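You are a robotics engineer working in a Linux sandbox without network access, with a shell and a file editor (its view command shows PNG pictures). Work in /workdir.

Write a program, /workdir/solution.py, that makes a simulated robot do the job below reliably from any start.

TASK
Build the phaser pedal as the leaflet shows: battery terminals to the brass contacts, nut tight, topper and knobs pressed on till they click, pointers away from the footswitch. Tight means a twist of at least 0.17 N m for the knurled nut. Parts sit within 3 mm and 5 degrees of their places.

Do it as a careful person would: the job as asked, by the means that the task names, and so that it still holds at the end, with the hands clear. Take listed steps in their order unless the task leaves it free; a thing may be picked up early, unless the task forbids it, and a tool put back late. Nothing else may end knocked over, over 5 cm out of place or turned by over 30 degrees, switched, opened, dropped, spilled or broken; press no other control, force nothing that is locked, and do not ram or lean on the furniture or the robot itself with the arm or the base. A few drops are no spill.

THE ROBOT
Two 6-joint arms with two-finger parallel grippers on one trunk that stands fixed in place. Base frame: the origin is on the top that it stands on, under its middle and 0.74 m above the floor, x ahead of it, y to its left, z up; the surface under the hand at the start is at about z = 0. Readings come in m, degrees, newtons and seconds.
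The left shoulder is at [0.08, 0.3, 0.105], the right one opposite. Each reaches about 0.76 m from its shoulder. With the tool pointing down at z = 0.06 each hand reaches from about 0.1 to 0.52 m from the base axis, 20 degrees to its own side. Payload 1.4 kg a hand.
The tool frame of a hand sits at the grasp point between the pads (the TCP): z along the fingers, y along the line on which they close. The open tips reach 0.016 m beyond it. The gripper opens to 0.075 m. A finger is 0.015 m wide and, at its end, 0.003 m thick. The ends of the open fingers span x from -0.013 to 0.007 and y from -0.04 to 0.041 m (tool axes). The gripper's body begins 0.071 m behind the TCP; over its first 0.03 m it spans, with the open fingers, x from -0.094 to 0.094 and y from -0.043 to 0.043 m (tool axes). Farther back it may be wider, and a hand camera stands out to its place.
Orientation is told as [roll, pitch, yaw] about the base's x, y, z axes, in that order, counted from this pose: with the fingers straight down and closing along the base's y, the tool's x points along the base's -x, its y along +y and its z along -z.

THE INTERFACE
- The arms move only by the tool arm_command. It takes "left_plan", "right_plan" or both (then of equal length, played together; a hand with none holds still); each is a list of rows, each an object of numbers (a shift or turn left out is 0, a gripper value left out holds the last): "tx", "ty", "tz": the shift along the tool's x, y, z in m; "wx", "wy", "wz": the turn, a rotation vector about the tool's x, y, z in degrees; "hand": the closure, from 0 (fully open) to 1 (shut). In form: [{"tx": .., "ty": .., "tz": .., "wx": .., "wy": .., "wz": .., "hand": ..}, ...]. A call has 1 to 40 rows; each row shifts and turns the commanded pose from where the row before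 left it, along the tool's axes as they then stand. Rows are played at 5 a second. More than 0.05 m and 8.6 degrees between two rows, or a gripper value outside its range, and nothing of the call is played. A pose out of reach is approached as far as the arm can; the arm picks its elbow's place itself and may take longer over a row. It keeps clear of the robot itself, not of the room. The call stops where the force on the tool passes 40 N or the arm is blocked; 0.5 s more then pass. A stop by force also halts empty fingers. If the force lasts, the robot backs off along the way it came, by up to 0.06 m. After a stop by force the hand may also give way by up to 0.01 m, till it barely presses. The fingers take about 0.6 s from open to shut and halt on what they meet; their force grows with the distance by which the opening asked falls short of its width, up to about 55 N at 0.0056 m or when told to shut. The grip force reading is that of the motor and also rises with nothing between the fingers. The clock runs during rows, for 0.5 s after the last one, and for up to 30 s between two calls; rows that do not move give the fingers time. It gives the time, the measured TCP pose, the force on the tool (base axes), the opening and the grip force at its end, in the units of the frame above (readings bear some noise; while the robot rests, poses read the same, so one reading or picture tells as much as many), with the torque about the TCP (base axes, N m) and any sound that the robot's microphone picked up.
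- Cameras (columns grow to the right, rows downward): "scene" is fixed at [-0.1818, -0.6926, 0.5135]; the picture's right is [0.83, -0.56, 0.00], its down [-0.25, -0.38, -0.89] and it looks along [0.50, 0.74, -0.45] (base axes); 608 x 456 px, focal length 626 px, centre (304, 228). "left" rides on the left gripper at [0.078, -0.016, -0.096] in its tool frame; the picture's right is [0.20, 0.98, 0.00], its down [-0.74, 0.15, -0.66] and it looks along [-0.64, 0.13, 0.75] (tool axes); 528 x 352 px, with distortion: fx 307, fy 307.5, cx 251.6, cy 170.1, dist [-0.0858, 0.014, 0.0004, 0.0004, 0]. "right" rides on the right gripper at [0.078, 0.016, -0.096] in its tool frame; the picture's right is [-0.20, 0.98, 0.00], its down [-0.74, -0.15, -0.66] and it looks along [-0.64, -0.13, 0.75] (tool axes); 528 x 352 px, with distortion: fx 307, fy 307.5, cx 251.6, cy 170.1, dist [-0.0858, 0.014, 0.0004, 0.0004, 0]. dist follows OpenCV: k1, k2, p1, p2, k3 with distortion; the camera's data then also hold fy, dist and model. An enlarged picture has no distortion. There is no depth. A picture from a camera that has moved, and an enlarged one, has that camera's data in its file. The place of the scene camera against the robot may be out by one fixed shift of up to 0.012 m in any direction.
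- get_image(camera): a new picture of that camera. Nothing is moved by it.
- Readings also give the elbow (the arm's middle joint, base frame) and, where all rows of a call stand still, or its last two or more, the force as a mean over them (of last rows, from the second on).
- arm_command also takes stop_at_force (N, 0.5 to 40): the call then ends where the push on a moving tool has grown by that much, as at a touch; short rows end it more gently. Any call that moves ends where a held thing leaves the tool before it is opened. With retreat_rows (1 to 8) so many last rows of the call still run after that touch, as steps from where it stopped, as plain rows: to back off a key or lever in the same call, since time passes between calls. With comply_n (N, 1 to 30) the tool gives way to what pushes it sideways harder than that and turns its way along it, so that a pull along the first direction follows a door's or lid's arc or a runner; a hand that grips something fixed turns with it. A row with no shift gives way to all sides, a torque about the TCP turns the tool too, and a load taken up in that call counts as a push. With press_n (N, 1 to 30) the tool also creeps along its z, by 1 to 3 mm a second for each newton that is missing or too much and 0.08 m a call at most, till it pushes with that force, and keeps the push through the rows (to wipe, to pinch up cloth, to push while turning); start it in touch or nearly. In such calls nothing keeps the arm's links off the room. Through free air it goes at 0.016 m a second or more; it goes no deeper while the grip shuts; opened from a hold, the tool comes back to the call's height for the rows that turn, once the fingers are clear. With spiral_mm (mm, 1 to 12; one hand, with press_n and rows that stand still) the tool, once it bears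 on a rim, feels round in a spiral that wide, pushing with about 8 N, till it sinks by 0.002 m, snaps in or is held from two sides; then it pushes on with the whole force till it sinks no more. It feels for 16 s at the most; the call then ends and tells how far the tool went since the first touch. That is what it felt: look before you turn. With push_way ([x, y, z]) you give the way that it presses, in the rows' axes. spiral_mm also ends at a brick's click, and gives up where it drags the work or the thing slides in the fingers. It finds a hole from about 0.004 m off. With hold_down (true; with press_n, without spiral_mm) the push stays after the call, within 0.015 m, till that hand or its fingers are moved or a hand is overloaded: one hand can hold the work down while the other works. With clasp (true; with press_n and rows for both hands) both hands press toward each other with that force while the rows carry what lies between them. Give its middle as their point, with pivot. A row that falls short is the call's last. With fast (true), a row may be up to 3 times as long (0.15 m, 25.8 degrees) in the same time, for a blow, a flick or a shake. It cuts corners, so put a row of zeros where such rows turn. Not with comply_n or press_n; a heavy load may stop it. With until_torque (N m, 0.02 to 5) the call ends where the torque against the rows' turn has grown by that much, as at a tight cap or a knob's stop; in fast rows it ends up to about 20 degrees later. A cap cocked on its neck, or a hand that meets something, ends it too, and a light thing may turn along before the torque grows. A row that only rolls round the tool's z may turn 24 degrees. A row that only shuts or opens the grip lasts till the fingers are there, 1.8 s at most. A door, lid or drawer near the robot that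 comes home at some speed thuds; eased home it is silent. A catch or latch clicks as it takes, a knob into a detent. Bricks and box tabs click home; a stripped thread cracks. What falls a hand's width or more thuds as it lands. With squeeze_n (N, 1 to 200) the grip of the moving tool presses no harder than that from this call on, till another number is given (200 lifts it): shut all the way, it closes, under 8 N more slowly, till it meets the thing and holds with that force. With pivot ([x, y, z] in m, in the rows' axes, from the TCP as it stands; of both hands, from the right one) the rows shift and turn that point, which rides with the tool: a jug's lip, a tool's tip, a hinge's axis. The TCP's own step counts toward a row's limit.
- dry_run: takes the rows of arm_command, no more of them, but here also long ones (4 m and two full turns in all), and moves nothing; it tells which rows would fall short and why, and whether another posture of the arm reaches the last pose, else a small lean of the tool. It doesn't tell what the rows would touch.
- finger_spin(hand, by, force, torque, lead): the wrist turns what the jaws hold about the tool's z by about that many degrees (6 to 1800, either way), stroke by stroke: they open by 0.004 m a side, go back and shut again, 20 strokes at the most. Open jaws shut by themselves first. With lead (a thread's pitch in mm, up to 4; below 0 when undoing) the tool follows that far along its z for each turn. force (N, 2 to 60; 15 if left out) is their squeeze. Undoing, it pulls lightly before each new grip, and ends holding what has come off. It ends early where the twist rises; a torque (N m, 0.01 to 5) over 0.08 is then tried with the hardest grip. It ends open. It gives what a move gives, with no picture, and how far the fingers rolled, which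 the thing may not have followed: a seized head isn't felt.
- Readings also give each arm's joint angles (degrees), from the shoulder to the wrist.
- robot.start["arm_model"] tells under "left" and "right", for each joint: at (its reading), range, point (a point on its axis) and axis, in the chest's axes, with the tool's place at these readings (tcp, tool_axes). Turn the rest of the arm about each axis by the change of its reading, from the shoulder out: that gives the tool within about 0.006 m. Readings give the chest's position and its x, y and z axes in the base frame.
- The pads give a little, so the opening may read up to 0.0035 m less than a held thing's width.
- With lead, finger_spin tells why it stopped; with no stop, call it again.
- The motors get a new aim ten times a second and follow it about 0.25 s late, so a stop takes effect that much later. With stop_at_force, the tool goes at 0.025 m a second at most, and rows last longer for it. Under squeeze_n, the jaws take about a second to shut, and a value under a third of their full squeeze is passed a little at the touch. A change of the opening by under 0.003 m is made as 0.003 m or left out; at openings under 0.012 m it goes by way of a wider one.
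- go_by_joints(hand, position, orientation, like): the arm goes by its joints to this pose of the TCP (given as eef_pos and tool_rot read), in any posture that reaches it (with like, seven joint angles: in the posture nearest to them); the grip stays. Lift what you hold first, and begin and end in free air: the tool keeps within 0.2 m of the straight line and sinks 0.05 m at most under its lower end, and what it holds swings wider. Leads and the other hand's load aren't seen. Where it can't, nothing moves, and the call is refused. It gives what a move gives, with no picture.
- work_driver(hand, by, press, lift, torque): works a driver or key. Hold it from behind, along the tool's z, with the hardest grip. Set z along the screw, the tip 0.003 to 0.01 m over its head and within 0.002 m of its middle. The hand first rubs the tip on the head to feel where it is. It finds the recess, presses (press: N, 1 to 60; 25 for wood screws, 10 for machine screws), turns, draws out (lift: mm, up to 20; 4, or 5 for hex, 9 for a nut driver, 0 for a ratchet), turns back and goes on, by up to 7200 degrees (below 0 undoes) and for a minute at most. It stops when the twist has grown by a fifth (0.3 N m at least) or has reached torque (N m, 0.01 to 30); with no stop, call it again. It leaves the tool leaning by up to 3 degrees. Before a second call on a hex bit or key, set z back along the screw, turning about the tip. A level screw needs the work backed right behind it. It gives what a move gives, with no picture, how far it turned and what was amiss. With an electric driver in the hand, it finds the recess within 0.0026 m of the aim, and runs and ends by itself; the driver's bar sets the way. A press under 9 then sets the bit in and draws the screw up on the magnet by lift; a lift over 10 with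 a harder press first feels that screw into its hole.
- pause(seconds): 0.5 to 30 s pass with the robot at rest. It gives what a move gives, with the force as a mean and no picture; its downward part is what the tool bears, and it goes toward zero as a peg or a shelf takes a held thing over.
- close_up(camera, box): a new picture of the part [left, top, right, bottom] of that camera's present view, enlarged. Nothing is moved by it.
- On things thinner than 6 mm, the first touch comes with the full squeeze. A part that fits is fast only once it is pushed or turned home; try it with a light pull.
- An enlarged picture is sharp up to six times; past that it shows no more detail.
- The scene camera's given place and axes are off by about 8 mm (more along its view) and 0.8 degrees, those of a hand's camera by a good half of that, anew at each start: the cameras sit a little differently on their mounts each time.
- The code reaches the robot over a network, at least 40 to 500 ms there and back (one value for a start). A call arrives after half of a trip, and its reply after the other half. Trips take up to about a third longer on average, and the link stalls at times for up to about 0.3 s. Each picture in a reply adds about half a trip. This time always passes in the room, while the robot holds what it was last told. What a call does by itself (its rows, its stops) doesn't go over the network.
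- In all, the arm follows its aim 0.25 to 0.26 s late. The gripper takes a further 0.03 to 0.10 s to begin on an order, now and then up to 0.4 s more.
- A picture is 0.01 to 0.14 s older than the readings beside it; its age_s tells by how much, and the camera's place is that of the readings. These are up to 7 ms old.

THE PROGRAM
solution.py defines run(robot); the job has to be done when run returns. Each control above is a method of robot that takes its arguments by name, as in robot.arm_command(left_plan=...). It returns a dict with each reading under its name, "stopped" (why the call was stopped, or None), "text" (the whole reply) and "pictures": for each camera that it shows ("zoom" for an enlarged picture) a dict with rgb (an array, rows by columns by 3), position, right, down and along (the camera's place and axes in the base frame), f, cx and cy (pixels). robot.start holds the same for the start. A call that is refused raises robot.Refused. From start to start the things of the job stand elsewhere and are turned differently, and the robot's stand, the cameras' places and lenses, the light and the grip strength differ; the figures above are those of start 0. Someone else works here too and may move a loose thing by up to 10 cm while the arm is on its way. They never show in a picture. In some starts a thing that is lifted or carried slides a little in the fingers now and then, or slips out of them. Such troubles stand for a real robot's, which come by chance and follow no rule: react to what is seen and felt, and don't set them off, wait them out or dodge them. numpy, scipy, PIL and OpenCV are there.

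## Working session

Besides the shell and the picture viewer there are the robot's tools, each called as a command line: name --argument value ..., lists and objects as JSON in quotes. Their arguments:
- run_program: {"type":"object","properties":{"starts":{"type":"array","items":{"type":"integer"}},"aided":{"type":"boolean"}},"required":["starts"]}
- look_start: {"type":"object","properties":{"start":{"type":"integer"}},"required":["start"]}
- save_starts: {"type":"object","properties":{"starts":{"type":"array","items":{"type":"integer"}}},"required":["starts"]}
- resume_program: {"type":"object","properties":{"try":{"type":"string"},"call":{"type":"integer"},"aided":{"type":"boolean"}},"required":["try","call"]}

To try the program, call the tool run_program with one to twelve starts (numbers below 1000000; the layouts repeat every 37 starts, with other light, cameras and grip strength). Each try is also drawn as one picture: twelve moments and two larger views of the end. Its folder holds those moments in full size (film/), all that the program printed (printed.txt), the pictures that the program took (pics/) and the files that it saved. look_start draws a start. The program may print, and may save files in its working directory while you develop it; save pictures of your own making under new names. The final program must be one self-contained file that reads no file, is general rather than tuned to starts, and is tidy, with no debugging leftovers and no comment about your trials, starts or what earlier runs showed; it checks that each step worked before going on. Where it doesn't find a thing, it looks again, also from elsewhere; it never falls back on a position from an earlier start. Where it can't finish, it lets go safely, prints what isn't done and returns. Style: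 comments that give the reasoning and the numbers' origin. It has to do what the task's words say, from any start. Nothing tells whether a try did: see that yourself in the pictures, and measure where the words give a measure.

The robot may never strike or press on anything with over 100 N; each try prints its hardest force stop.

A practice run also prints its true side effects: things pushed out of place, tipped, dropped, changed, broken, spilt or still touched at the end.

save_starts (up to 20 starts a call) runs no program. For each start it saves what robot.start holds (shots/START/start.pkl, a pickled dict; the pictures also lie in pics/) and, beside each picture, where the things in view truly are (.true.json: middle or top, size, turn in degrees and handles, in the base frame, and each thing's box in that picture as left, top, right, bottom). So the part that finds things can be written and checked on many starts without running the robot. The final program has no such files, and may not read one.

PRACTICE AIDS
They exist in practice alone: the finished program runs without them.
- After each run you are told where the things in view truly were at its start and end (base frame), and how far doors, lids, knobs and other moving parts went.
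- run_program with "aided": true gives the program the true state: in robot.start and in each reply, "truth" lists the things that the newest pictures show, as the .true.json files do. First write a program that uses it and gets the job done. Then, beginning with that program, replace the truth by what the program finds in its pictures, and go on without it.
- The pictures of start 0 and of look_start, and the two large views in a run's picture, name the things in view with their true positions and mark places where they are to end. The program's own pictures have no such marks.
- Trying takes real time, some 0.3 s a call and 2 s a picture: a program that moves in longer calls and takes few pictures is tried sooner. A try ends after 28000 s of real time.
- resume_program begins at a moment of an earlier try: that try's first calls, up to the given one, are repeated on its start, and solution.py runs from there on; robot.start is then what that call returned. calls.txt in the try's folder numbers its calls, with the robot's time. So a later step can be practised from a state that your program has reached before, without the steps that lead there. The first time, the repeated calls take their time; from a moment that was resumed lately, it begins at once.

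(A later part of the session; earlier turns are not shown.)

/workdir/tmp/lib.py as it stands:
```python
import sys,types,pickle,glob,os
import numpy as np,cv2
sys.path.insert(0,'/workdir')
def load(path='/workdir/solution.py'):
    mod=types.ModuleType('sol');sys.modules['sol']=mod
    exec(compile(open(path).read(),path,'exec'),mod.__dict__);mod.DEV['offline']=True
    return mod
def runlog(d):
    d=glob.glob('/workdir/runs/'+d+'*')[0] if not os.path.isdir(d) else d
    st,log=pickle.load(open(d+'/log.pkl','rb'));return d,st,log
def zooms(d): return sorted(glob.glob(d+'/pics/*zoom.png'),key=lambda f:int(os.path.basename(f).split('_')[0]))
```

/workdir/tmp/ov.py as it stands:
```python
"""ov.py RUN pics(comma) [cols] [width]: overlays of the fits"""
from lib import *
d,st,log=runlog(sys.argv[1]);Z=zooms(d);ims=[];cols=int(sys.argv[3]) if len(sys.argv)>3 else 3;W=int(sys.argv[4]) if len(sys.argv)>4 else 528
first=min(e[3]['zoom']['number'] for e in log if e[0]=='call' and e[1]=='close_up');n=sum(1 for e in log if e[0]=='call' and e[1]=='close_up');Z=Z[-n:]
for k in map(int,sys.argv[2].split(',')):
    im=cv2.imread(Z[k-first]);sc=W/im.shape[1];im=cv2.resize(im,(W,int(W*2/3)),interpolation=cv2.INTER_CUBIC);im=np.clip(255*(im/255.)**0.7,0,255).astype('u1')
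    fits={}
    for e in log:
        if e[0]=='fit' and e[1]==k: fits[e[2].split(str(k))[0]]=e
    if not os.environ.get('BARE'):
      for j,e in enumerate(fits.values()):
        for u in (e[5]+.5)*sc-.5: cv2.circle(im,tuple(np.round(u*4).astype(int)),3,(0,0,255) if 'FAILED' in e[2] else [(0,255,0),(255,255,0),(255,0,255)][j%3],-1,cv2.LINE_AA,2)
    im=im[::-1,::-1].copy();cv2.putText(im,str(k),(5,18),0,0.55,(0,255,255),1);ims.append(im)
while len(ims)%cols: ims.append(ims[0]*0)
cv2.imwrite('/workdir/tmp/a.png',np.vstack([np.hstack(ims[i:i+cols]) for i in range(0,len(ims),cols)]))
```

View /workdir/tmp/a.png

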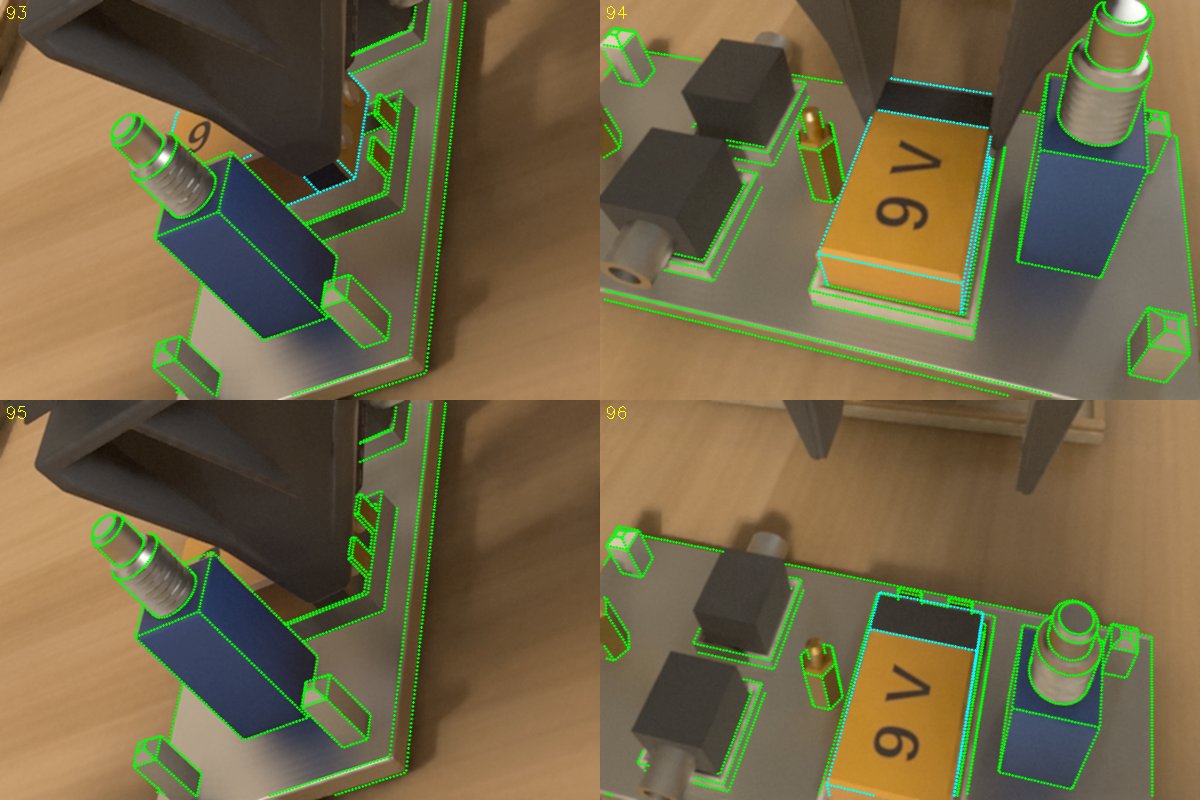

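```bash
cd /workdir; grep -B1 FAILED runs/039_*/trace.txt runs/038_*/trace.txt | grep -E "FAILED|rival" | sed 's/runs.//; s/.trace.txt//; s/  */ /g' | cut -c1-150 | head -70
```

```text
039_start157:160 178.0 see circuit board r87 0.31/0.76 s90 len 583 d[-0.47 0.64 -0.94 -0.11 -0.43 -0.13] FAILED
039_start157:163 180.1 see circuit board r89 0.36/0.75 s65 len 587 d[-0.34 0.55 -0.63 -0.01 -0.36 0.04] FAILED
039_start185:150 166.3 see circuit board r81 0.31/0.73 s143 len 570 d[-0.38 1.02 -0.61 -0.2 -0.18 0.02] FAILED
039_start185:153 168.4 see circuit board r83 0.31/0.75 s134 len 575 d[-0.12 1.06 -0.91 -0.21 -0.06 0.07] FAILED
039_start185:156 170.6 see circuit board r85 0.30/0.75 s137 len 576 d[-0.29 1.03 -0.72 -0.23 -0.24 0.04] FAILED
039_start185:160 175.6 see circuit board r87 0.34/0.75 s125 len 570 d[-0.37 1. -0.76 -0.13 0.11 0.11] FAILED
039_start187:158 151.5 see nut r83 0.21/0.43 s7 len 56 d[-2.55 0.04 2.13 0.04 0.07 -0.27] FAILED
039_start187:159 151.5 see nut r84 0.11/0.27 s0 len 63 d[-0.01 0.07 0.02 -0. -0.01 0.02] FAILED
039_start189- 21 30.0 rival shell 0.51 s54 -> 0.52 s35 len 568 d[ 1.11 -1.78 -1.2 0.23 1. -0.37]
039_start189: 21 30.0 see shell r16 0.30/0.51 s54 len 568 d[ 0.88 -1.71 -0.96 0.2 0.93 -0.21] FAILED
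039_start189- 22 30.0 rival shell 0.48 s33 -> 0.48 s9 len 569 d[ 1.37 -1.91 -0.85 0.18 0.48 -0.23]
039_start189: 22 30.0 see shell r17 0.25/0.48 s33 len 569 d[ 1.24 -1.9 -0.7 0.15 0.48 -0.18] FAILED
039_start189: 29 40.4 see shell l19 0.21/0.55 s32 len 127 d[ 2.43 0.44 -3.8 0.2 0.01 0.15] FAILED
039_start190- 30 44.8 rival first jack 0.14 s1 -> 0.16 s2 len 144 d[ 7.13 -0.33 -0.08 0.01 -0.01 -0.23]
039_start190: 30 44.8 see first jack l19 0.04/0.14 s1 len 143 d[-0.55 -0.15 0.03 -0.02 -0.01 -0.04] FAILED
038_start148- 98 115.8 rival battery 0.06 s1 -> 0.07 s0 len 254 d[-2.62 -0.88 -0.2 -0. -0.01 -1.11]
038_start148: 98 115.8 see battery l58 0.01/0.06 s1 len 254 d[-0.29 -0.56 0.31 -0.02 0.03 0.01] FAILED
038_start148:151 167.3 see circuit board r88 0.33/0.74 s115 len 573 d[-0.25 0.92 -0.88 -0.19 -0.21 -0.01] FAILED
038_start148:155 171.9 see circuit board r90 0.36/0.75 s93 len 567 d[-0.33 0.93 -0.37 0.09 -0.03 0.15] FAILED
038_start154-217 275.1 rival circuit board 0.32 s21 -> 0.35 s5 len 246 d[-1.36 -1.29 3.46 -4.91 -4.21 -1.98]
038_start154:217 275.1 see circuit board r126 0.10/0.32 s21 len 246 d[-3.3 -0.68 3.77 -3.54 -0.51 -1.51] FAILED
038_start154-222 280.8 rival circuit board 0.46 s19 -> 0.55 s7 len 169 d[-2.83 -3.62 -3.68 2.19 2.17 -2.65]
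038_start154:222 280.8 see circuit board r128 0.11/0.46 s19 len 144 d[-1.02 -4.39 -1.95 -2.77 -0.74 0.57] FAILED
038_start154-223 280.8 rival circuit board 0.32 s15 -> 0.60 s4 len 148 d[ 0.71 -2.35 -1.48 4.28 -5.2 -1.78]
038_start154:223 280.8 see circuit board l129 0.06/0.32 s15 len 186 d[ 1.98 -1.72 1.44 -6.18 -1.55 1.87] FAILED
038_start155:576 656.9 see cream knob l291 0.26/0.49 s12 len 48 d[-0.52 -0.38 0.24 0.03 -0.07 -0.03] FAILED
038_start158- 65 69.6 rival second jack 0.13 s0 -> 0.15 s4 len 182 d[ 0.55 9.56 0.44 0.01 -0.02 -0.15]
038_start158: 65 69.6 see second jack l40 0.03/0.13 s0 len 180 d[ 0.17 -0.34 -0.1 0.04 0.02 0.01] FAILED
038_start161- 29 40.2 rival first jack 0.17 s5 -> 0.18 s1 len 144 d[ 1.72 -2.72 0.23 -0. 0.01 1.05]
038_start161: 29 40.2 see first jack l20 0.04/0.17 s5 len 143 d[ 1.32 -0.07 0.63 0. -0.01 0.05] FAILED
038_start162: 94 120.5 see shell l56 0.24/0.83 s90 len 136 d[ 0.68 1.34 -5.05 0.45 0.09 0. ] FAILED
038_start163: 96 128.6 see shell l57 0.18/0.00 s8 len 0 d[-0.66 -1.27 1.73 -0.17 -0.09 -0.12] FAILED
038_start165: 43 75.3 see shell l26 0.12/0.61 s146 len 104 d[ 0.81 -0.09 -4.98 0.66 0.17 0.15] FAILED
038_start165: 44 75.3 see shell l27 0.02/0.17 s3 len 88 d[ 0.39 0.05 -0.83 0.1 -0.03 0.05] FAILED
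038_start165:198 337.7 see black knob l90 0.19/0.38 s0 len 35 d[-0.56 0.1 0.53 -0. -0. 0. ] FAILED
038_start165:199 337.7 see black knob l91 0.19/0.44 s0 len 37 d[-0.99 0.17 0.87 0. -0.01 0. ] FAILED
038_start166:128 137.6 see circuit board r73 0.40/0.78 s76 len 585 d[ 0.03 0.84 -1.01 -0.08 -0.03 0.09] FAILED
038_start166:131 139.3 see circuit board r75 0.36/0.78 s113 len 587 d[-0.06 0.96 -1.15 -0.11 -0.21 0.11] FAILED
038_start166:134 141.0 see circuit board r77 0.36/0.77 s108 len 588 d[-0.08 0.89 -1.09 -0.01 -0.21 0.27] FAILED
038_start166:141 146.6 see circuit board r81 0.37/0.78 s110 len 582 d[-0.14 1.04 -0.95 0.14 0.18 0.34] FAILED
```

```bash
cd /workdir; awk '$1>=138 && $1<=168' runs/039_start185/trace.txt | grep -v -E "dry|arm_command|rival" | cut -c1-170; cd tmp; python3 ov.py 039_start185 84,85,86,87 2 750
```

```text
138 155.1    see circuit board l74 0.48/0.77 s6 len 844 d[-1.13 -0.68  0.04 -0.01  0.06 -0.11]
138 155.1   pick circuit board: miss [-1.29  0.17  0.25] F 0.7
139 157.2   gripped circuit board: opening 45.3
140 157.2    see circuit board l75 0.53/0.77 s0 len 793 d[-0.08 -0.28  0.24 -0.09 -0.02 -0.39]
140 157.2   held circuit board: [ 0.83  0.33 -1.87  0.13 -0.17  0.47]
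143 161.5    see circuit board l76 0.52/0.75 s1 len 794 d[ 0.1   0.01 -0.14 -0.02  0.   -0.03]
144 161.5    see base r77 0.40/0.79 s2 len 549 d[-0.03  0.13  0.03  0.03  0.07 -0.05]
144 161.5    see circuit board r77 0.43/0.69 s5 len 546 d[ 0.29  0.86 -0.48  0.55 -0.01 -0.16]
144 161.5   watch circuit board: miss [ 0.23 -1.38 62.52 -1.83 -2.33 -0.03] doubt [0.64 0.41 0.31 0.13 0.14 0.16]
146 164.1    see base l78 0.25/0.81 s3 len 179 d[ 0.35  0.13  0.46 -0.02  0.02 -0.24]
146 164.1    see circuit board l78 0.52/0.75 s1 len 792 d[ 0.    0.01 -0.04 -0.02  0.01 -0.03]
147 164.1    see base r79 0.40/0.78 s2 len 490 d[ 0.16  0.14 -0.06 -0.01  0.05 -0.03]
147 164.1    see circuit board r79 0.47/0.75 s3 len 559 d[ 0.2   0.14 -0.35  0.1   0.04 -0.09]
147 164.1   watch circuit board: miss [-0.29 -0.16 19.2   0.1   0.22 -0.01] doubt [0.12 0.09 0.11 0.1  0.11 0.1 ]
149 166.3    see base l80 0.23/0.71 s23 len 182 d[-1.77  0.11 -0.1   0.02  0.03 -0.04]
149 166.3    see circuit board l80 0.52/0.75 s0 len 793 d[ 0.03  0.   -0.03  0.    0.02 -0.01]
150 166.3    see base r81 0.37/0.78 s2 len 413 d[ 0.22  0.15 -0.1  -0.04  0.03 -0.04]
150 166.3    see circuit board r81 0.31/0.73 s143 len 570 d[-0.38  1.02 -0.61 -0.2  -0.18  0.02] FAILED
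150 166.3   watch circuit board: miss [ 1.01  0.13 11.9   0.18  0.28 -0.08] doubt [0.12 0.1  0.26 0.13 0.14 0.11]
152 168.4    see base l82 0.23/0.73 s4 len 180 d[-0.71 -0.19  0.18 -0.05  0.02  0.04]
152 168.4    see circuit board l82 0.52/0.75 s0 len 792 d[ 0.02 -0.   -0.05 -0.03  0.03 -0.01]
153 168.4    see base r83 0.36/0.76 s3 len 376 d[ 0.24  0.17 -0.17 -0.06  0.03 -0.03]
153 168.4    see circuit board r83 0.31/0.75 s134 len 575 d[-0.12  1.06 -0.91 -0.21 -0.06  0.07] FAILED
153 168.4   watch circuit board: miss [-0.59  1.05  7.88  0.41  0.27 -0.12] doubt [0.11 0.11 0.28 0.15 0.16 0.11]
155 170.6    see base l84 0.23/0.74 s3 len 184 d[0.28 0.54 0.13 0.02 0.01 0.02]
155 170.6    see circuit board l84 0.52/0.75 s0 len 793 d[ 0.02 -0.   -0.04  0.    0.01 -0.01]
156 170.6    see base r85 0.38/0.78 s2 len 417 d[ 0.08  0.16 -0.11 -0.02  0.05 -0.04]
156 170.6    see circuit board r85 0.30/0.75 s137 len 576 d[-0.29  1.03 -0.72 -0.23 -0.24  0.04] FAILED
156 170.6   watch circuit board: miss [ 0.89 -0.06 10.39 -0.12 -0.16 -0.04] doubt [0.12 0.11 0.28 0.16 0.17 0.11]
157 174.0   lowered circuit board to 0.0: [ 0.72 -0.55  0.06 -0.24 -0.27  0.05] F 0.0
159 175.6    see base l86 0.26/0.76 s11 len 236 d[ 0.32 -0.22 -1.37 -0.23  0.19 -0.25]
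159 175.6    see circuit board l86 0.51/0.74 s0 len 777 d[ 0.04 -0.01  0.03 -0.01  0.09 -0.04]
160 175.6    see base r87 0.32/0.77 s2 len 300 d[ 0.16  0.33 -0.16 -0.06 -0.01  0.09]
160 175.6    see circuit board r87 0.34/0.75 s125 len 570 d[-0.37  1.   -0.76 -0.13  0.11  0.11] FAILED
160 175.6   watch circuit board: miss [ 0.9   0.02  0.22  0.16 -0.37  0.23] doubt [0.15 0.1  0.32 0.21 0.23 0.16]
160 175.6 CHECKPOINT in circuit board at call 160
162 179.1   standby 380 -28 12 20 [  61.12 -182.03  174.91]
164 180.7    see base l88 0.23/0.71 s7 len 211 d[-1.98  0.38  1.41 -0.14  0.19  0.24]
164 180.7    see circuit board l88 0.38/0.77 s38 len 790 d[ 3.22 -1.38 -0.25 -0.08 -0.24 -0.06]
165 180.7    see base r89 0.33/0.73 s3 len 329 d[ 0.87  0.02 -0.18 -0.05  0.03 -0.19]
165 180.7    see circuit board r89 0.46/0.75 s6 len 687 d[-3.35  1.23 -0.57  0.49  0.57  0.12]
165 180.7   watch circuit board: miss [ 0.4   0.22 -0.34  0.48 -0.17  0.34] doubt [0.71 0.45 0.47 0.14 0.14 0.18]
165 180.7  done circuit board [ 0.4   0.22 -0.34  0.48 -0.17  0.34]
165 180.7 CHECKPOINT done circuit board at call 165
```

View /workdir/tmp/a.png

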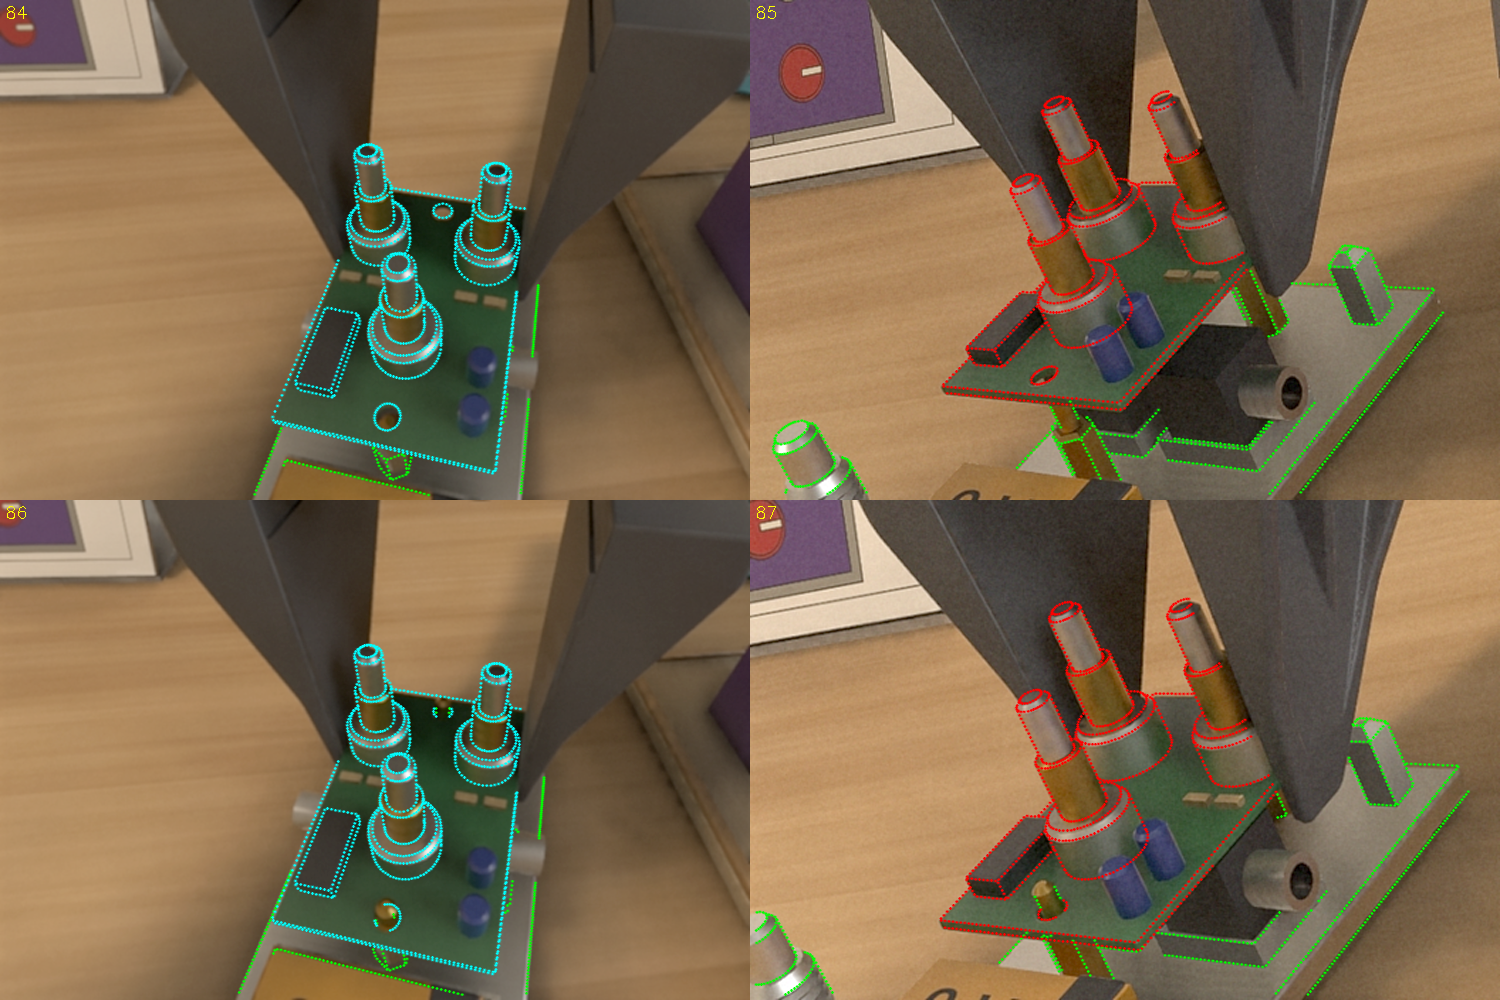

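```bash
cd /workdir && ls && wc -l src/* && cat build.py && cat src/g_job.py
```

```text
ba0.py
build.py
fitgeo.py
lib0.py
models_p.py
mont.py
pics
runs
shots
solution.py
src
start0
tmp
   195 src/a_geom.py
   125 src/b_edges.py
   101 src/c_belief.py
   201 src/d_parts.py
   282 src/e_arm.py
   424 src/f_eyes.py
   634 src/g_job.py
    16 src/h_run.py
   105 src/z_dev.py
  2083 total
import re,sys,glob
"""build.py EXP  -> dev build;  build.py final -> the finished program"""
final=sys.argv[1]=='final'
files=sorted(glob.glob('/workdir/src/[a-y]_*.py'))+([] if final else ['/workdir/src/z_dev.py',sys.argv[1]])
out=''
for f in files:
    s=open(f).read()
    s=re.sub(r'^from [a-z]_\w+ import \*\n','',s,flags=re.M)
    if final: s=re.sub(r'^.*#DEV\n','',s,flags=re.M)
    out+=s.strip('\n')+'\n\n\n'
open(sys.argv[2] if len(sys.argv)>2 else '/workdir/solution.py','w').write(out.rstrip('\n')+'\n')
from f_eyes import *


# ---------------------------------------------------------------------------------------------
# The job.
# ---------------------------------------------------------------------------------------------

CROSSING = 88.0     # the finished pedal is 73 mm tall, and after a long move a hand may hang 10 mm low
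TRAY = 6.0          # the height of the trays' floors
UP = np.array([0.0, 0.0, 1.0])
CAMERA_BOX = rect(60, 100, -35, 35, -90)    # the front of a hand's camera, in the tool's axes
BRACKET = bracket_shape()
LEANS = range(-35, 36, 5)                   # leaning any more, the gripper's body comes too near the table


class Missing(Exception):
    """A thing was not found from any viewpoint, so that another try is of no use."""


@dataclass
class Grip:
    arm: Arm
    tool: np.ndarray        # the tool's pose in the part's axes
    width: float            # of the part between the pads
    spare: float            # by how much the fingers are wider as they come down round it

    def opening(self):
        return min(self.width + self.spare, WIDEST)


class Job:
    def __init__(self, robot):
        belief = Belief()
        left, right = self.arms = [Arm(robot, belief, side) for side in ("left", "right")]
        base = self.base = Thing(belief, "base", BASE)
        board = self.board = Thing(belief, "circuit board", BOARD, left, base, pose((BOARD_X, 0, STANDOFF_TOP)))
        self.shell = Thing(belief, "shell", SHELL, right, base, pose((0, 0, PLATE)))
        self.nut = Thing(belief, "nut", NUT, right, base, pose((FOOTSWITCH_X, 0, PLATE + SHELL_HEIGHT)))
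        knobs = [Thing(belief, name, kind, right, board, pose((x - BOARD_X, y, KNOB_FOOT - STANDOFF_TOP)))
                 for name, kind, (x, y) in zip(("black knob", "red knob", "cream knob"),
                                               (BLACK_KNOB, RED_KNOB, CREAM_KNOB), POTS)]
        # In the leaflet's order. Each part is fitted by the arm on whose side its tray stands.
        self.parts = [Thing(belief, "first jack", JACK, left, base, pose((*JACK_SEATS[0], PLATE))),
                      Thing(belief, "second jack", JACK, left, base, pose((*JACK_SEATS[1], PLATE), 180)),
                      Thing(belief, "battery", BATTERY, left, base, pose((*BATTERY_SEAT, PLATE))),
                      board, self.shell, self.nut,
                      Thing(belief, "topper", TOPPER, right, base, pose((FOOTSWITCH_X, 0, TOPPER_FOOT))), *knobs]
        self.eyes = Eyes(belief, self.arms, [base] + self.parts)
        self.turned = 0.0       # how far the nut has been turned down
        self.failed = []        # tool poses of picks that went wrong, as on a tray's rim, which has no model

    def other(self, arm):
        return self.arms[arm is self.arms[0]]

    # -- Getting about ------------------------------------------------------------------------

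    @staticmethod
    def aloft(arm, tool):
        """The pose over this one at which hand and load clear everything.
        Where the reach needs it, the hand leans outward, straightens up or turns a little."""
        low = [[0, 0, TIP]] if arm.load is None else apply(arm.load.local, arm.load.kind.shape.corners())
        outward = tool[:3, 3] - arm.points[0]
        axis = np.cross(outward, UP) / norm(outward[:2])
        straighten = gap(hand_pose(tool[:3, 3], yaw_of(tool)), tool)
        for turn, share, lean in product((0, 5, -5), (0, 0.3, 0.6, 1), range(0, 45, 3)):
            high = nudge(nudge(tool, share * straighten), np.r_[0, 0, 0, lean * axis + turn * UP])
            high = lifted(high, max(0, CROSSING - apply(high, low)[:, 2].min()))
            if arm.reaches(high, lifted(high, 10)):
                return high
        raise Trouble(f"the {arm.side} hand cannot reach over {tool[:2, 3].round()}")

    def gets_to(self, arm, *tools):
        """Whether the arm can pass through these poses, if need be by way of the open space over its tray.
        Close to the shoulder, it would swing the camera into itself by rolling its wrist."""
        return arm.clears(*tools) or arm.clears(self.viewpoints(arm)[2], *tools)

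    def travel(self, arm, tool, opening=None):
        """Goes straight up, then across to the pose over this one."""
        path, over_here = [self.aloft(arm, tool)], self.aloft(arm, arm.pose())
        rise = [over_here] * int(arm.pose()[2, 3] < over_here[2, 3] - 8)
        if not arm.clears(*rise, *path) and self.gets_to(arm, *path):
            path.insert(0, self.viewpoints(arm)[2])
        if rise and opening is not None:
            arm.go(rise.pop())      # the fingers move only once they are clear
        arm.go(*rise, *path, opening=opening)

    def leaving_order(self):
        """The hand that has come farther across is in the other's way, so it leaves first."""
        return sorted(self.arms, key=lambda arm: arm.sign * arm.pose()[1, 3])

    def withdraw(self):
        for arm in self.leaving_order():
            self.travel(arm, self.viewpoints(arm)[0])

    def stand_by(self, arm):
        """Stands aside, where its camera sees the pedal from another side, just past the tips of the open fingers.
        From 430 mm it sees a quarter of a millimetre, and leaves the working hand 50 mm or more of room."""
        target, eye = self.base.pose()[:3, 3] + 40 * UP, arm.told_mount[:3, 3]
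        ray = unit((TIP + 8) * UP - eye)
        for distance, pitch, swing, roll in product((430, 380, 340), (-28, -20), (12, 0, 24, -12),
                                                    (0, 20, -20, 35, -35)):
            tool = hand_pose((0, 0, 0), arm.swing_to(target) + swing * arm.sign, pitch)
            tool = tool @ nudge(np.eye(4), np.r_[0, 0, 0, roll * ray])
            tool[:3, 3] = target - apply(tool, eye + distance * ray)
            # It keeps away from its own shoulder and from the mast between the shoulders.
            if (norm(tool[:2, 3] - arm.points[0, :2]) > 110 and norm(tool[:2, 3]) > 140
                    and arm.reaches(tool, lifted(tool, 10))):
                break
        else:
            tool = hand_pose((170, arm.sign * 340, 150))        # out of the way, at least
        trace(f'  standby {distance} {pitch} {swing} {roll} {tool[:3, 3]}')   #DEV
        if norm(gap(tool, arm.pose())) > 30 or arm.opening < WIDEST - 5:
            self.travel(arm, tool, WIDEST)

    # -- Finding things -----------------------------------------------------------------------

    @staticmethod
    def viewpoints(arm):
        """Over the arm's own tray first, then over the middle of the table, then round about."""
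        s = arm.sign
        return [hand_pose(place, yaw, -3) for place, yaw in (
            ((180, s * 215, 155), 0), ((200, s * 60 - 30, 145), -s * 50), ((240, s * 200, 145), s * 5),
            ((190, s * 290, 150), -s * 25), ((190, s * 130, 145), s * 25), ((200, s * 10, 135), -s * 10),
            ((290, s * 120, 140), -s * 35), ((170, s * 340, 150), s * 10), ((300, s * 300, 140), -s * 15),
            ((300, s * 200, 145), -s * 100))]

    def look_round(self, arm, wanted):
        """Takes a wide picture, checks the loose things in it and searches it for the wanted ones."""
        picture = arm.picture()
        if arm.load is None:
            self.eyes.see_fingers(arm, picture)
        for thing in self.eyes.things:
            if thing.found and thing.parent is None and self.eyes.see(picture, thing) is False:
                if thing is not self.base and self.eyes.look(arm, thing)[0] is False:
                    thing.lose()
        missing = [thing for thing in wanted if not (thing.found or self.search(arm, picture, thing))]
        # A small pale part may be lost in the wide view; it is sought again in an enlargement round its neighbours.
        small = [thing for thing in missing if thing.kind.patch < 20 and thing.arm is arm]
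        places = np.array([thing.pose()[:3, 3] for thing in self.loose(arm) if thing.found])
        if small and len(places) and picture.inside(picture.project(arm.camera.pose(), places)[0]).all():
            picture = arm.picture(arm.box_round(places, 45))
            for thing in small:
                self.search(arm, picture, thing)

    def search(self, arm, picture, thing):
        """As Eyes.search, but the base is sought as the pedal now looks, with all that has been fitted to it."""
        fitted = [part for part in self.parts if part.parent is thing]
        if not fitted:
            return self.eyes.search(arm, picture, thing)
        shape = Shape().add(BASE.shape, np.eye(4))
        for part in fitted:
            shape.add(part.kind.shape, part.local)
            part.found = False
        thing.kind = replace(BASE, shape=shape)
        if self.shell in fitted:
            thing.kind = replace(thing.kind, colour=SHELL.colour, patch=SHELL.patch, mark=SHELL.mark + PLATE * UP)
        try:
            return self.eyes.search(arm, picture, thing)
        finally:
            thing.kind = BASE
            for part in fitted:
                part.found = True

    def survey(self):
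        """Each hand looks over its tray, then at the base, which ties the two arms' errors together."""
        for arm in self.arms:
            # The leaflet and other things stand close ahead of the hands, so they draw straight back first.
            arm.go(hand_pose((330, arm.sign * 290, 130)), self.viewpoints(arm)[0])
            self.look_round(arm, self.loose(arm))
            arm.go(self.viewpoints(arm)[1])
            self.look_round(arm, [self.base] + self.loose(arm))
            if arm is self.arms[0]:
                arm.go(self.viewpoints(arm)[2])
                self.look_round(arm, [self.base] + self.loose(arm))
        # The jacks are alike. One has to be turned half round, which folds the arm too far close to its shoulder.
        first, second = jacks = self.parts[:2]
        ways = [norm(jack.pose()[:3, 3] - jack.arm.points[0]) for jack in jacks]
        if first.found and second.found and ways[1] < ways[0]:
            first.seat, second.seat = second.seat, first.seat

    def loose(self, arm):
        """The parts that an arm has still to fetch; the large ones first, as they may hide the small."""
        return sorted((part for part in self.parts if part.arm is arm and part.parent is None),
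                      key=lambda part: -part.kind.patch)

    def find(self, thing, arm):
        """Searches for a thing round where it was last, then from one viewpoint after another."""
        for seeker in (arm, self.other(arm)):
            if not thing.fallen and self.search(seeker, seeker.picture(), thing):
                return
        for seeker in (arm, self.other(arm)):
            self.withdraw()
            for count, view in enumerate(self.views_of(seeker, thing) + self.viewpoints(seeker)):
                self.travel(seeker, view, WIDEST if seeker.load is None else None)
                self.look_round(seeker, [thing])
                if thing.found:
                    return
                # A part that a few views do not show standing may have been knocked over.
                thing.fallen = thing.fallen or (count > 2 and thing is not self.base)
        raise Missing(f"the {thing.name} is nowhere to be seen")

    def views_of(self, arm, thing):
        """Tool poses from which the camera looks down on where a thing was, from three sides."""
        if thing.last is None:
            return []
        place = thing.last[:2, 3]
        views = [hand_pose((*place, 125), arm.swing_to(place) + swing, -8) @ pose((30, 0, 0)) for swing in (0, 70, -70)]
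        return [view for view in views if self.gets_to(arm, lifted(view, 10), view)]

    def watch(self, thing):
        """Both cameras look at a part and at the pedal round its seat. Returns the step from the seat to the part."""
        pedal = [part for part in (self.shell, self.board) if part.done] + [self.base]
        points = np.vstack([thing.corners(), apply(thing.goal(), np.vstack([rect(-35, 35, -30, 30, 0),
                                                                            thing.kind.shape.corners()]))])
        seen = [self.eyes.look(arm, *pedal, thing, round_about=points) for arm in (thing.arm, self.other(thing.arm))]
        trace(f"  watch {thing.name}: miss {thing.miss()} doubt {np.sqrt(np.diag(thing.doubt_from(thing.on)))}")   #DEV
        if not any(any(each[:-1]) for each in seen):
            self.base.lose()
            raise Trouble("the pedal is no longer where it was")
        if not any(each[-1] for each in seen):
            if thing.arm.load is not thing:
                thing.lose(fallen=True)
            raise Trouble(f"the {thing.name} is not where it should be")
        return thing.miss()

    # -- Picking up ---------------------------------------------------------------------------

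    def lands_on_others(self, thing, shape, at, margin):
        """Whether a shape that comes straight down to this pose meets a corner of any part but this one."""
        return any(shape.shades(at, apply(other.pose(), np.vstack(other.kind.shape.solids)), margin, -1)
                   for other in self.eyes.others(thing))

    def room_for(self, thing, tool, opening, margin):
        """Whether the open hand can come straight down to this pose without meeting another part."""
        hand = gripper_shape(opening)
        levels = np.vstack([np.linspace(solid[:4], solid[4:], 5) for solid in hand.solids])
        points = apply(tool, np.linspace(levels, np.roll(levels, 1, 1), 4, endpoint=False).reshape(-1, 3))
        # The leaflet's foot is some 180 mm beyond the pedal's middle, and it leans back by 35 degrees.
        reach = np.vstack([points, apply(tool, CAMERA_BOX)]) @ (1, 0, -0.7)
        others = self.eyes.others(thing)
        return not (reach.max() > self.base.home[0, 3] + 160
                    or any(other.kind.shape.shades(other.pose(), points, margin, 1) for other in others)
                    or any(self.lands_on_others(thing, shape, tool, margin) for shape in (hand, BRACKET)))

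    def has_failed(self, tool):
        """Whether a pick went wrong along the same line (to 12 mm and 25 degrees) and at a lean within 40 degrees."""
< truncated lines 282-393 >
...80)
            poses.append((abs(off) + 10 * rank, at))
        return [at for _, at in sorted(poses, key=lambda each: each[0])]

    def can_leave(self, thing, grip, at):
        """Whether hand and part can come down to this pose of the part, with no other part beneath."""
        tool = at @ grip.tool
        return (tilt_of(tool @ DOWN) < LEANS[-1] + 3 and not self.lands_on_others(thing, thing.kind.shape, at, 4.0)
                and self.can_take(thing, grip, at) and self.gets_to(grip.arm, tool))

    def pinch_grips(self, thing, tool, width):
        """The grips of either hand that can take a part with the fingertips at this pose in it, or a little past."""
        at = thing.pose()
        floor = apply(at, np.vstack(thing.kind.shape.solids))[:, 2].min()
        past = min(5, apply(at @ tool, rect(-3.4, 7.6, 0, 0, 0))[:, 2].min() - floor - 1)
        grips = [Grip(arm, tool @ pose((0, 0, past - TIP)), width, spare)
                 for arm, spare in product((thing.arm, self.other(thing.arm)), (14, 7))]
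        return [grip for grip in grips if self.can_take(thing, grip, at)
                and self.gets_to(grip.arm, lifted(at @ grip.tool, 35), at @ grip.tool)]

    def shift_for(self, thing):
        """The grip with which to shift a part. Leaning 35 degrees one way and then the other, a hand rolls it by 70;
        it topples the rest of the way by itself. So a part that is upside down is first laid on its side."""
        at, ways = thing.pose(), []
        for (heading, middle, width), flip, turn in product(thing.kind.pinches, (0, 180), range(-180, 180, 5)):
            tool = hand_pose(middle, heading + flip, turn)
            take_lean, askew = tilt_of(at @ tool @ DOWN), abs((at @ tool)[2, 1])
            for lean in LEANS if take_lean < LEANS[-1] + 3 else ():
                left = self.landing(thing.kind, tool, lean)
                if 90 * (left // 100) < tilt_of(at) + 30:
                    ways.append((left + 0.7 * max(take_lean, abs(lean)) + 100 * askew, tool, width, lean))
        grips = {}
        for _, tool, width, lean in sorted(ways, key=lambda way: way[0]):
            if id(tool) not in grips:
                grips[id(tool)] = self.pinch_grips(thing, tool, width)
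            for grip in grips[id(tool)]:
                if any(self.can_leave(thing, grip, leave) for leave in self.set_downs(thing, grip, lean)):
                    trace(f"  shift {thing.name} by {grip.arm.side} w{width} leans {tilt_of(at @ tool @ DOWN):.0f} {lean} landing {self.landing(thing.kind, tool, lean):.0f}")   #DEV
                    return grip
        # A fresh look may show it otherwise, and what went wrong once may work then.
        thing.lose()
        self.failed.clear()
        raise Trouble(f"no hand can take the {thing.name} as it lies")

    def shift(self, thing):
        if tilt_of(thing.pose()) < 10:
            thing.awkward.append(thing.pose())
        self.withdraw()
        grip = self.shift_for(thing)
        self.fetch(thing, grip)
        self.set_down(grip.arm)

    def leave_for(self, thing, grip):
        """The pose in which to leave a part that is held so: on its tray, and as near upright as it gets."""
        leans = sorted(LEANS, key=lambda lean: self.landing(thing.kind, grip.tool, lean) + 0.7 * abs(lean))
        ways = [at for lean in leans for at in self.set_downs(thing, grip, lean)]
        # The place where it was first seen is the best, unless a part has had to be shifted from there.
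        fresh = all(norm(gap(at, thing.home)) > 25 for at in thing.awkward + [thing.pose()])
        ways.insert(0 if fresh else len(ways), thing.home)
        for at in ways:
            if self.can_leave(thing, grip, at):
                trace(f"  set down {thing.name} at {at[:3, 3]} t{tilt_of(at):.0f} y{yaw_of(at):.0f} lean {tilt_of(at @ grip.tool @ DOWN):.0f}")   #DEV
                return at
        raise Trouble(f"there is no place to set the {thing.name} down")

    def set_down(self, arm):
        """Touches the held part down with a light push and lets go. It will be looked for afresh."""
        thing = arm.load
        at = self.leave_for(thing, Grip(arm, inv(thing.local), arm.load_width, 7))
        tool = at @ inv(thing.local)
        self.travel(arm, tool)
        self.eyes.look(arm, thing)
        # It may have slid in the fingers on the way.
        points = np.vstack(thing.kind.shape.solids)
        tool = lifted(tool, apply(at, points)[:, 2].min() - apply(tool @ thing.local, points)[:, 2].min())
        arm.go(lifted(tool, 10), pace=15)
        arm.press(tool, 3, pace=2.5)
        self.let_go(arm, None)
        thing.lose(fallen=True)
        arm.go(self.aloft(arm, arm.pose()))

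    # -- Fitting ------------------------------------------------------------------------------

    @staticmethod
    def holding(thing, height, aside=(0, 0)):
        """The tool pose that holds a part this high over its seat, and so far aside."""
        return lifted(thing.on.pose() @ pose((*aside, 0)) @ thing.seat, height) @ inv(thing.local)

    def line_up(self, thing, aside):
        """Brings a held part to just over its seat, correcting on the way down so that no joint has to reverse."""
        arm, entry = thing.arm, thing.kind.entry
        for height in (13, 6, 4, 3.5, 3.5, None):
            miss = self.watch(thing)
            # The chamfers of pockets, pins and shafts lead in what is off by a millimetre.
            if height is None or (miss[2] < entry + 7 and norm(miss[:2] - aside) < 0.9):
                return
            arm.go(self.holding(thing, entry + height, aside), pace=15)

    def unsettle(self, thing):
        """After a push, the pedal and the part in the fingers may have given; board and shell have some play, too."""
        for each in (self.base, self.board, self.shell):
            if each is self.base or each.done:
                each.loosen([0.4, 0.4, 0, 0, 0, 0.3])
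        thing.loosen([0.3, 0.3, 0.4, 0.7, 0.7, 0.7])

    def insert(self, thing):
        """Lowers a held part into its seat with a light push. Where it lands on a rim it is lifted and aimed anew."""
        arm, kind = thing.arm, thing.kind
        self.travel(arm, self.holding(thing, kind.entry + 12))
        aside, caught = np.zeros(2), []
        for _ in range(6):
            self.line_up(thing, aside)
            # In stages of 7 mm, so that a part that is caught meets 3 N more at most.
            stages = int(np.ceil((kind.entry - kind.rest) / 7))
            for height in np.linspace(kind.entry, kind.rest, stages + 1)[1:]:
                arm.run(arm.route([self.holding(thing, height, aside)], 2.5))
                trace(f"  lowered {thing.name} to {height:.1f}: {thing.miss()} F {arm.push}")   #DEV
                if thing.miss()[2] > height + 4:
                    break
            else:
                arm.press(self.holding(thing, kind.rest, aside), 6)
            self.unsettle(thing)
            miss = self.watch(thing)
            # The fingertips may land on a pocket's wall first; a part that is level drops the rest of the way.
            if miss[2] < kind.rest + (3.0 if kind.rest == 0 and norm(miss[3:5]) < 3 else 1.5):
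                return
            trace(f" {thing.name} caught at {thing.miss()}")   #DEV
            # The pictures may be out by half a millimetre or more: the aim moves off where it seemed in line but stuck.
            caught.append(miss[:2])
            aside = max([np.zeros(2), *ring(0, 0, 0, 0.8, 8)[:, :2]],
                        key=lambda aim: min(1.5, *np.linalg.norm(caught - aim, axis=1)) - norm(aim) / 2)
            arm.go(self.holding(thing, kind.entry + 10, aside), pace=10)
        # It gets a fresh grip, and the pedal a fresh search: shoved along its length, it still matches in part.
        self.set_down(arm)
        self.base.lose()
        raise Trouble(f"the {thing.name} will not go into its seat")

    def snap(self, thing):
        """Presses harder step by step till the part clicks."""
        arm = thing.arm
        arm.heard.clear()
        for force in (12, 16, 19, 22, 25):
            arm.press(self.holding(thing, thing.miss()[2]), force)
            trace(f"  press {force}: F {arm.push} {thing.miss()} {arm.heard}")   #DEV
            if any("snap" in sound or "click" in sound for sound in arm.heard):
                return self.unsettle(thing)
        raise Trouble(f"the {thing.name} did not click")

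    def over_nut(self, heading):
        """The fingertips just above the nut's foot, and so far above the shell that they cannot drag on it."""
        height = max(self.nut.miss()[2] + 1, 5)
        return hand_pose(self.nut.goal()[:3, 3] + (height + TIP) * UP, heading)

    def tighten(self):
        """Turns the nut down, stroke by stroke, till the wrist feels about twice the twist that is asked for."""
        nut, arm = self.nut, self.nut.arm
        if abs(arm.opening - 40) > 3:
            arm.relax(40)
        if norm(gap(self.over_nut(0), arm.pose())[:3]) > 15:
            self.travel(arm, self.over_nut(0), 40)
            self.watch(nut)
            arm.go(lifted(self.over_nut(0), 20), pace=15)
        for _ in range(18):     # 6.4 mm of thread of 1 mm pitch take 11 strokes of 210 degrees
            # The wrist rolls 118 degrees either way from the heading of the arm itself.
            middle, heading = arm.swing_to(nut.pose()[:3, 3]), yaw_of(arm.pose())
            swing = [turn for turn in range(-115, 116, 5) if arm.reaches(self.over_nut(middle + turn))]
            if len(swing) < 12:
                raise Trouble("the hand has no room to turn the nut")
            start, sweep = middle + swing[-2], swing[-2] - swing[1]
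            arm.roll(self.over_nut(heading), wrap(heading - middle) - swing[-2], 20)
            self.base.loosen([1, 1, 0, 0, 0, 1])
            lift = self.watch(nut)[2]
            if norm(gap(arm.pose(), self.over_nut(start))[:3]) > 2.5:
                arm.go(self.over_nut(start), pace=10)
            arm.stay(opening=0, squeeze_n=200)
            if abs(arm.opening - NUT_WIDTH) > 4:
                raise Trouble("the fingers did not close on the nut")
            turned, twists = self.stroke(self.over_nut(start), sweep, lift)
            trace(f"  stroke from {lift:.2f}: {turned:.0f} of {sweep} {np.array(twists)}")   #DEV
            nut.put(self.base, pose(nut.seat[:3, 3] + (lift - turned / 360) * UP, yaw_of(nut.local) - turned),
                    [0.3, 0.3, 0.3, 0.5, 0.5, 4])
            arm.relax(40)
            if len(twists) > 1 and np.mean(twists[-2:]) > 0.27:
                return
        raise Trouble("the nut does not get tight")

    def stroke(self, begin, sweep, lift):
        """Turns the gripped nut clockwise. Returns how far, and the twists that were read once it began to bind."""
        arm, turned, twists = self.nut.arm, 0.0, []
        # It runs free for six turns, till it is seen on the shell. What surely is free is done in one go.
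        free = min(sweep, 5.5 * 360 - self.turned, 360 * (lift - 0.4))
        if free > 30:
            arm.roll(begin, free, 20, 5)
            turned = free
        # The twist rises by 0.02 N m a degree at most. A push of 16 N keeps the pedal from turning along below 0.5 N m.
        while turned < sweep - 5 and len(twists) < 5 and not (len(twists) > 1 and twists[-1] > 0.36):
            step = min(sweep - turned, 20 if arm.twist < 0.12 else 6)
            arm.press(begin @ pose(yaw=turned + step), 16, pace=6)
            turned += step
            trace(f"   turn {turned:.0f} M {arm.twist} F {arm.push} w {arm.opening:.1f}")   #DEV
            if arm.twist > 0.2:
                twists.append(arm.twist)
        self.turned += turned
        return turned, twists

    def let_go(self, arm, parent):
        """Eases the push and opens the fingers a little."""
        thing, arm.load = arm.load, None
        thing.hand_to(parent, [0.5, 0.5, 1, 1.5, 1.5, 1.5])
        arm.relax(40 if thing is self.nut else min(arm.load_width + 8, WIDEST))

    @staticmethod
    def seated(thing):
        """The task allows 3 mm and 5 degrees. Nut and topper may be turned any way."""
        miss = thing.miss()
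        turn = tilt_of(inv(thing.goal()) @ thing.pose()) if thing.kind in (NUT, TOPPER) else norm(miss[3:])
        return norm(miss[:2]) < 2.5 and abs(miss[2]) < 1.5 and turn < 4

    def fit(self, thing):
        """Takes a part from wherever it has got to into its seat, and checks it there with the hand lifted off."""
        arm, kind = thing.arm, thing.kind
        for each in (self.base, thing):
            if not each.found:
                self.find(each, self.other(arm) if arm.load else arm)
        thing.fast = thing.fast and norm(thing.miss()[:2]) < 5
        if thing.parent is None and (thing.fast or (self.seated(thing) and not kind.snaps and kind is not NUT)):
            thing.hand_to(self.base, np.zeros(6))       # it has fallen into its seat, or was only lost from view
        elif not thing.fast:
            self.stand_by(self.other(arm))
            if arm.load is None:
                grip = self.grip_for(thing)
                if grip is None:
                    return self.shift(thing)
                self.fetch(thing, grip)
            self.insert(thing)
            checkpoint(self, "in " + thing.name)   #DEV
            if kind.snaps:
                self.snap(thing)
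            thing.fast = kind.snaps or kind is NUT
            self.let_go(arm, self.base)
        self.stand_by(self.other(arm))
        if kind is NUT:
            self.tighten()
        arm.go(self.aloft(arm, arm.pose()))
        self.base.loosen([1, 1, 0, 0, 0, 1])
        self.watch(thing)
        if not self.seated(thing):
            raise Trouble(f"the {thing.name} is not in its seat")
        thing.done = True
        trace(f" done {thing.name} {thing.miss()}")   #DEV
        checkpoint(self, "done " + thing.name)   #DEV

    def give_up(self, arm):
        """Sets a held part down, and lifts the hand clear."""
        if arm.load is not None:
            self.set_down(arm)
        elif arm.opening < 30:
            arm.relax(30)
        self.travel(arm, self.viewpoints(arm)[0])

    def build(self):
        self.survey()
        for part in self.parts:
            for _ in range(20):
                try:
                    # A part that is still held gets a fresh grip, unless it was the pedal that had moved.
                    for arm in self.arms:
                        if arm.load is not None and self.base.found:
                            self.give_up(arm)
                    if not part.done:
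                        self.fit(part)
                except Trouble as trouble:
                    print(f"Trying again: {trouble}.")
                    trace(f"  TROUBLE {trouble}")   #DEV
                    checkpoint(self, "trouble " + part.name)   #DEV
            if not (part.done or part.fast):
                return
```

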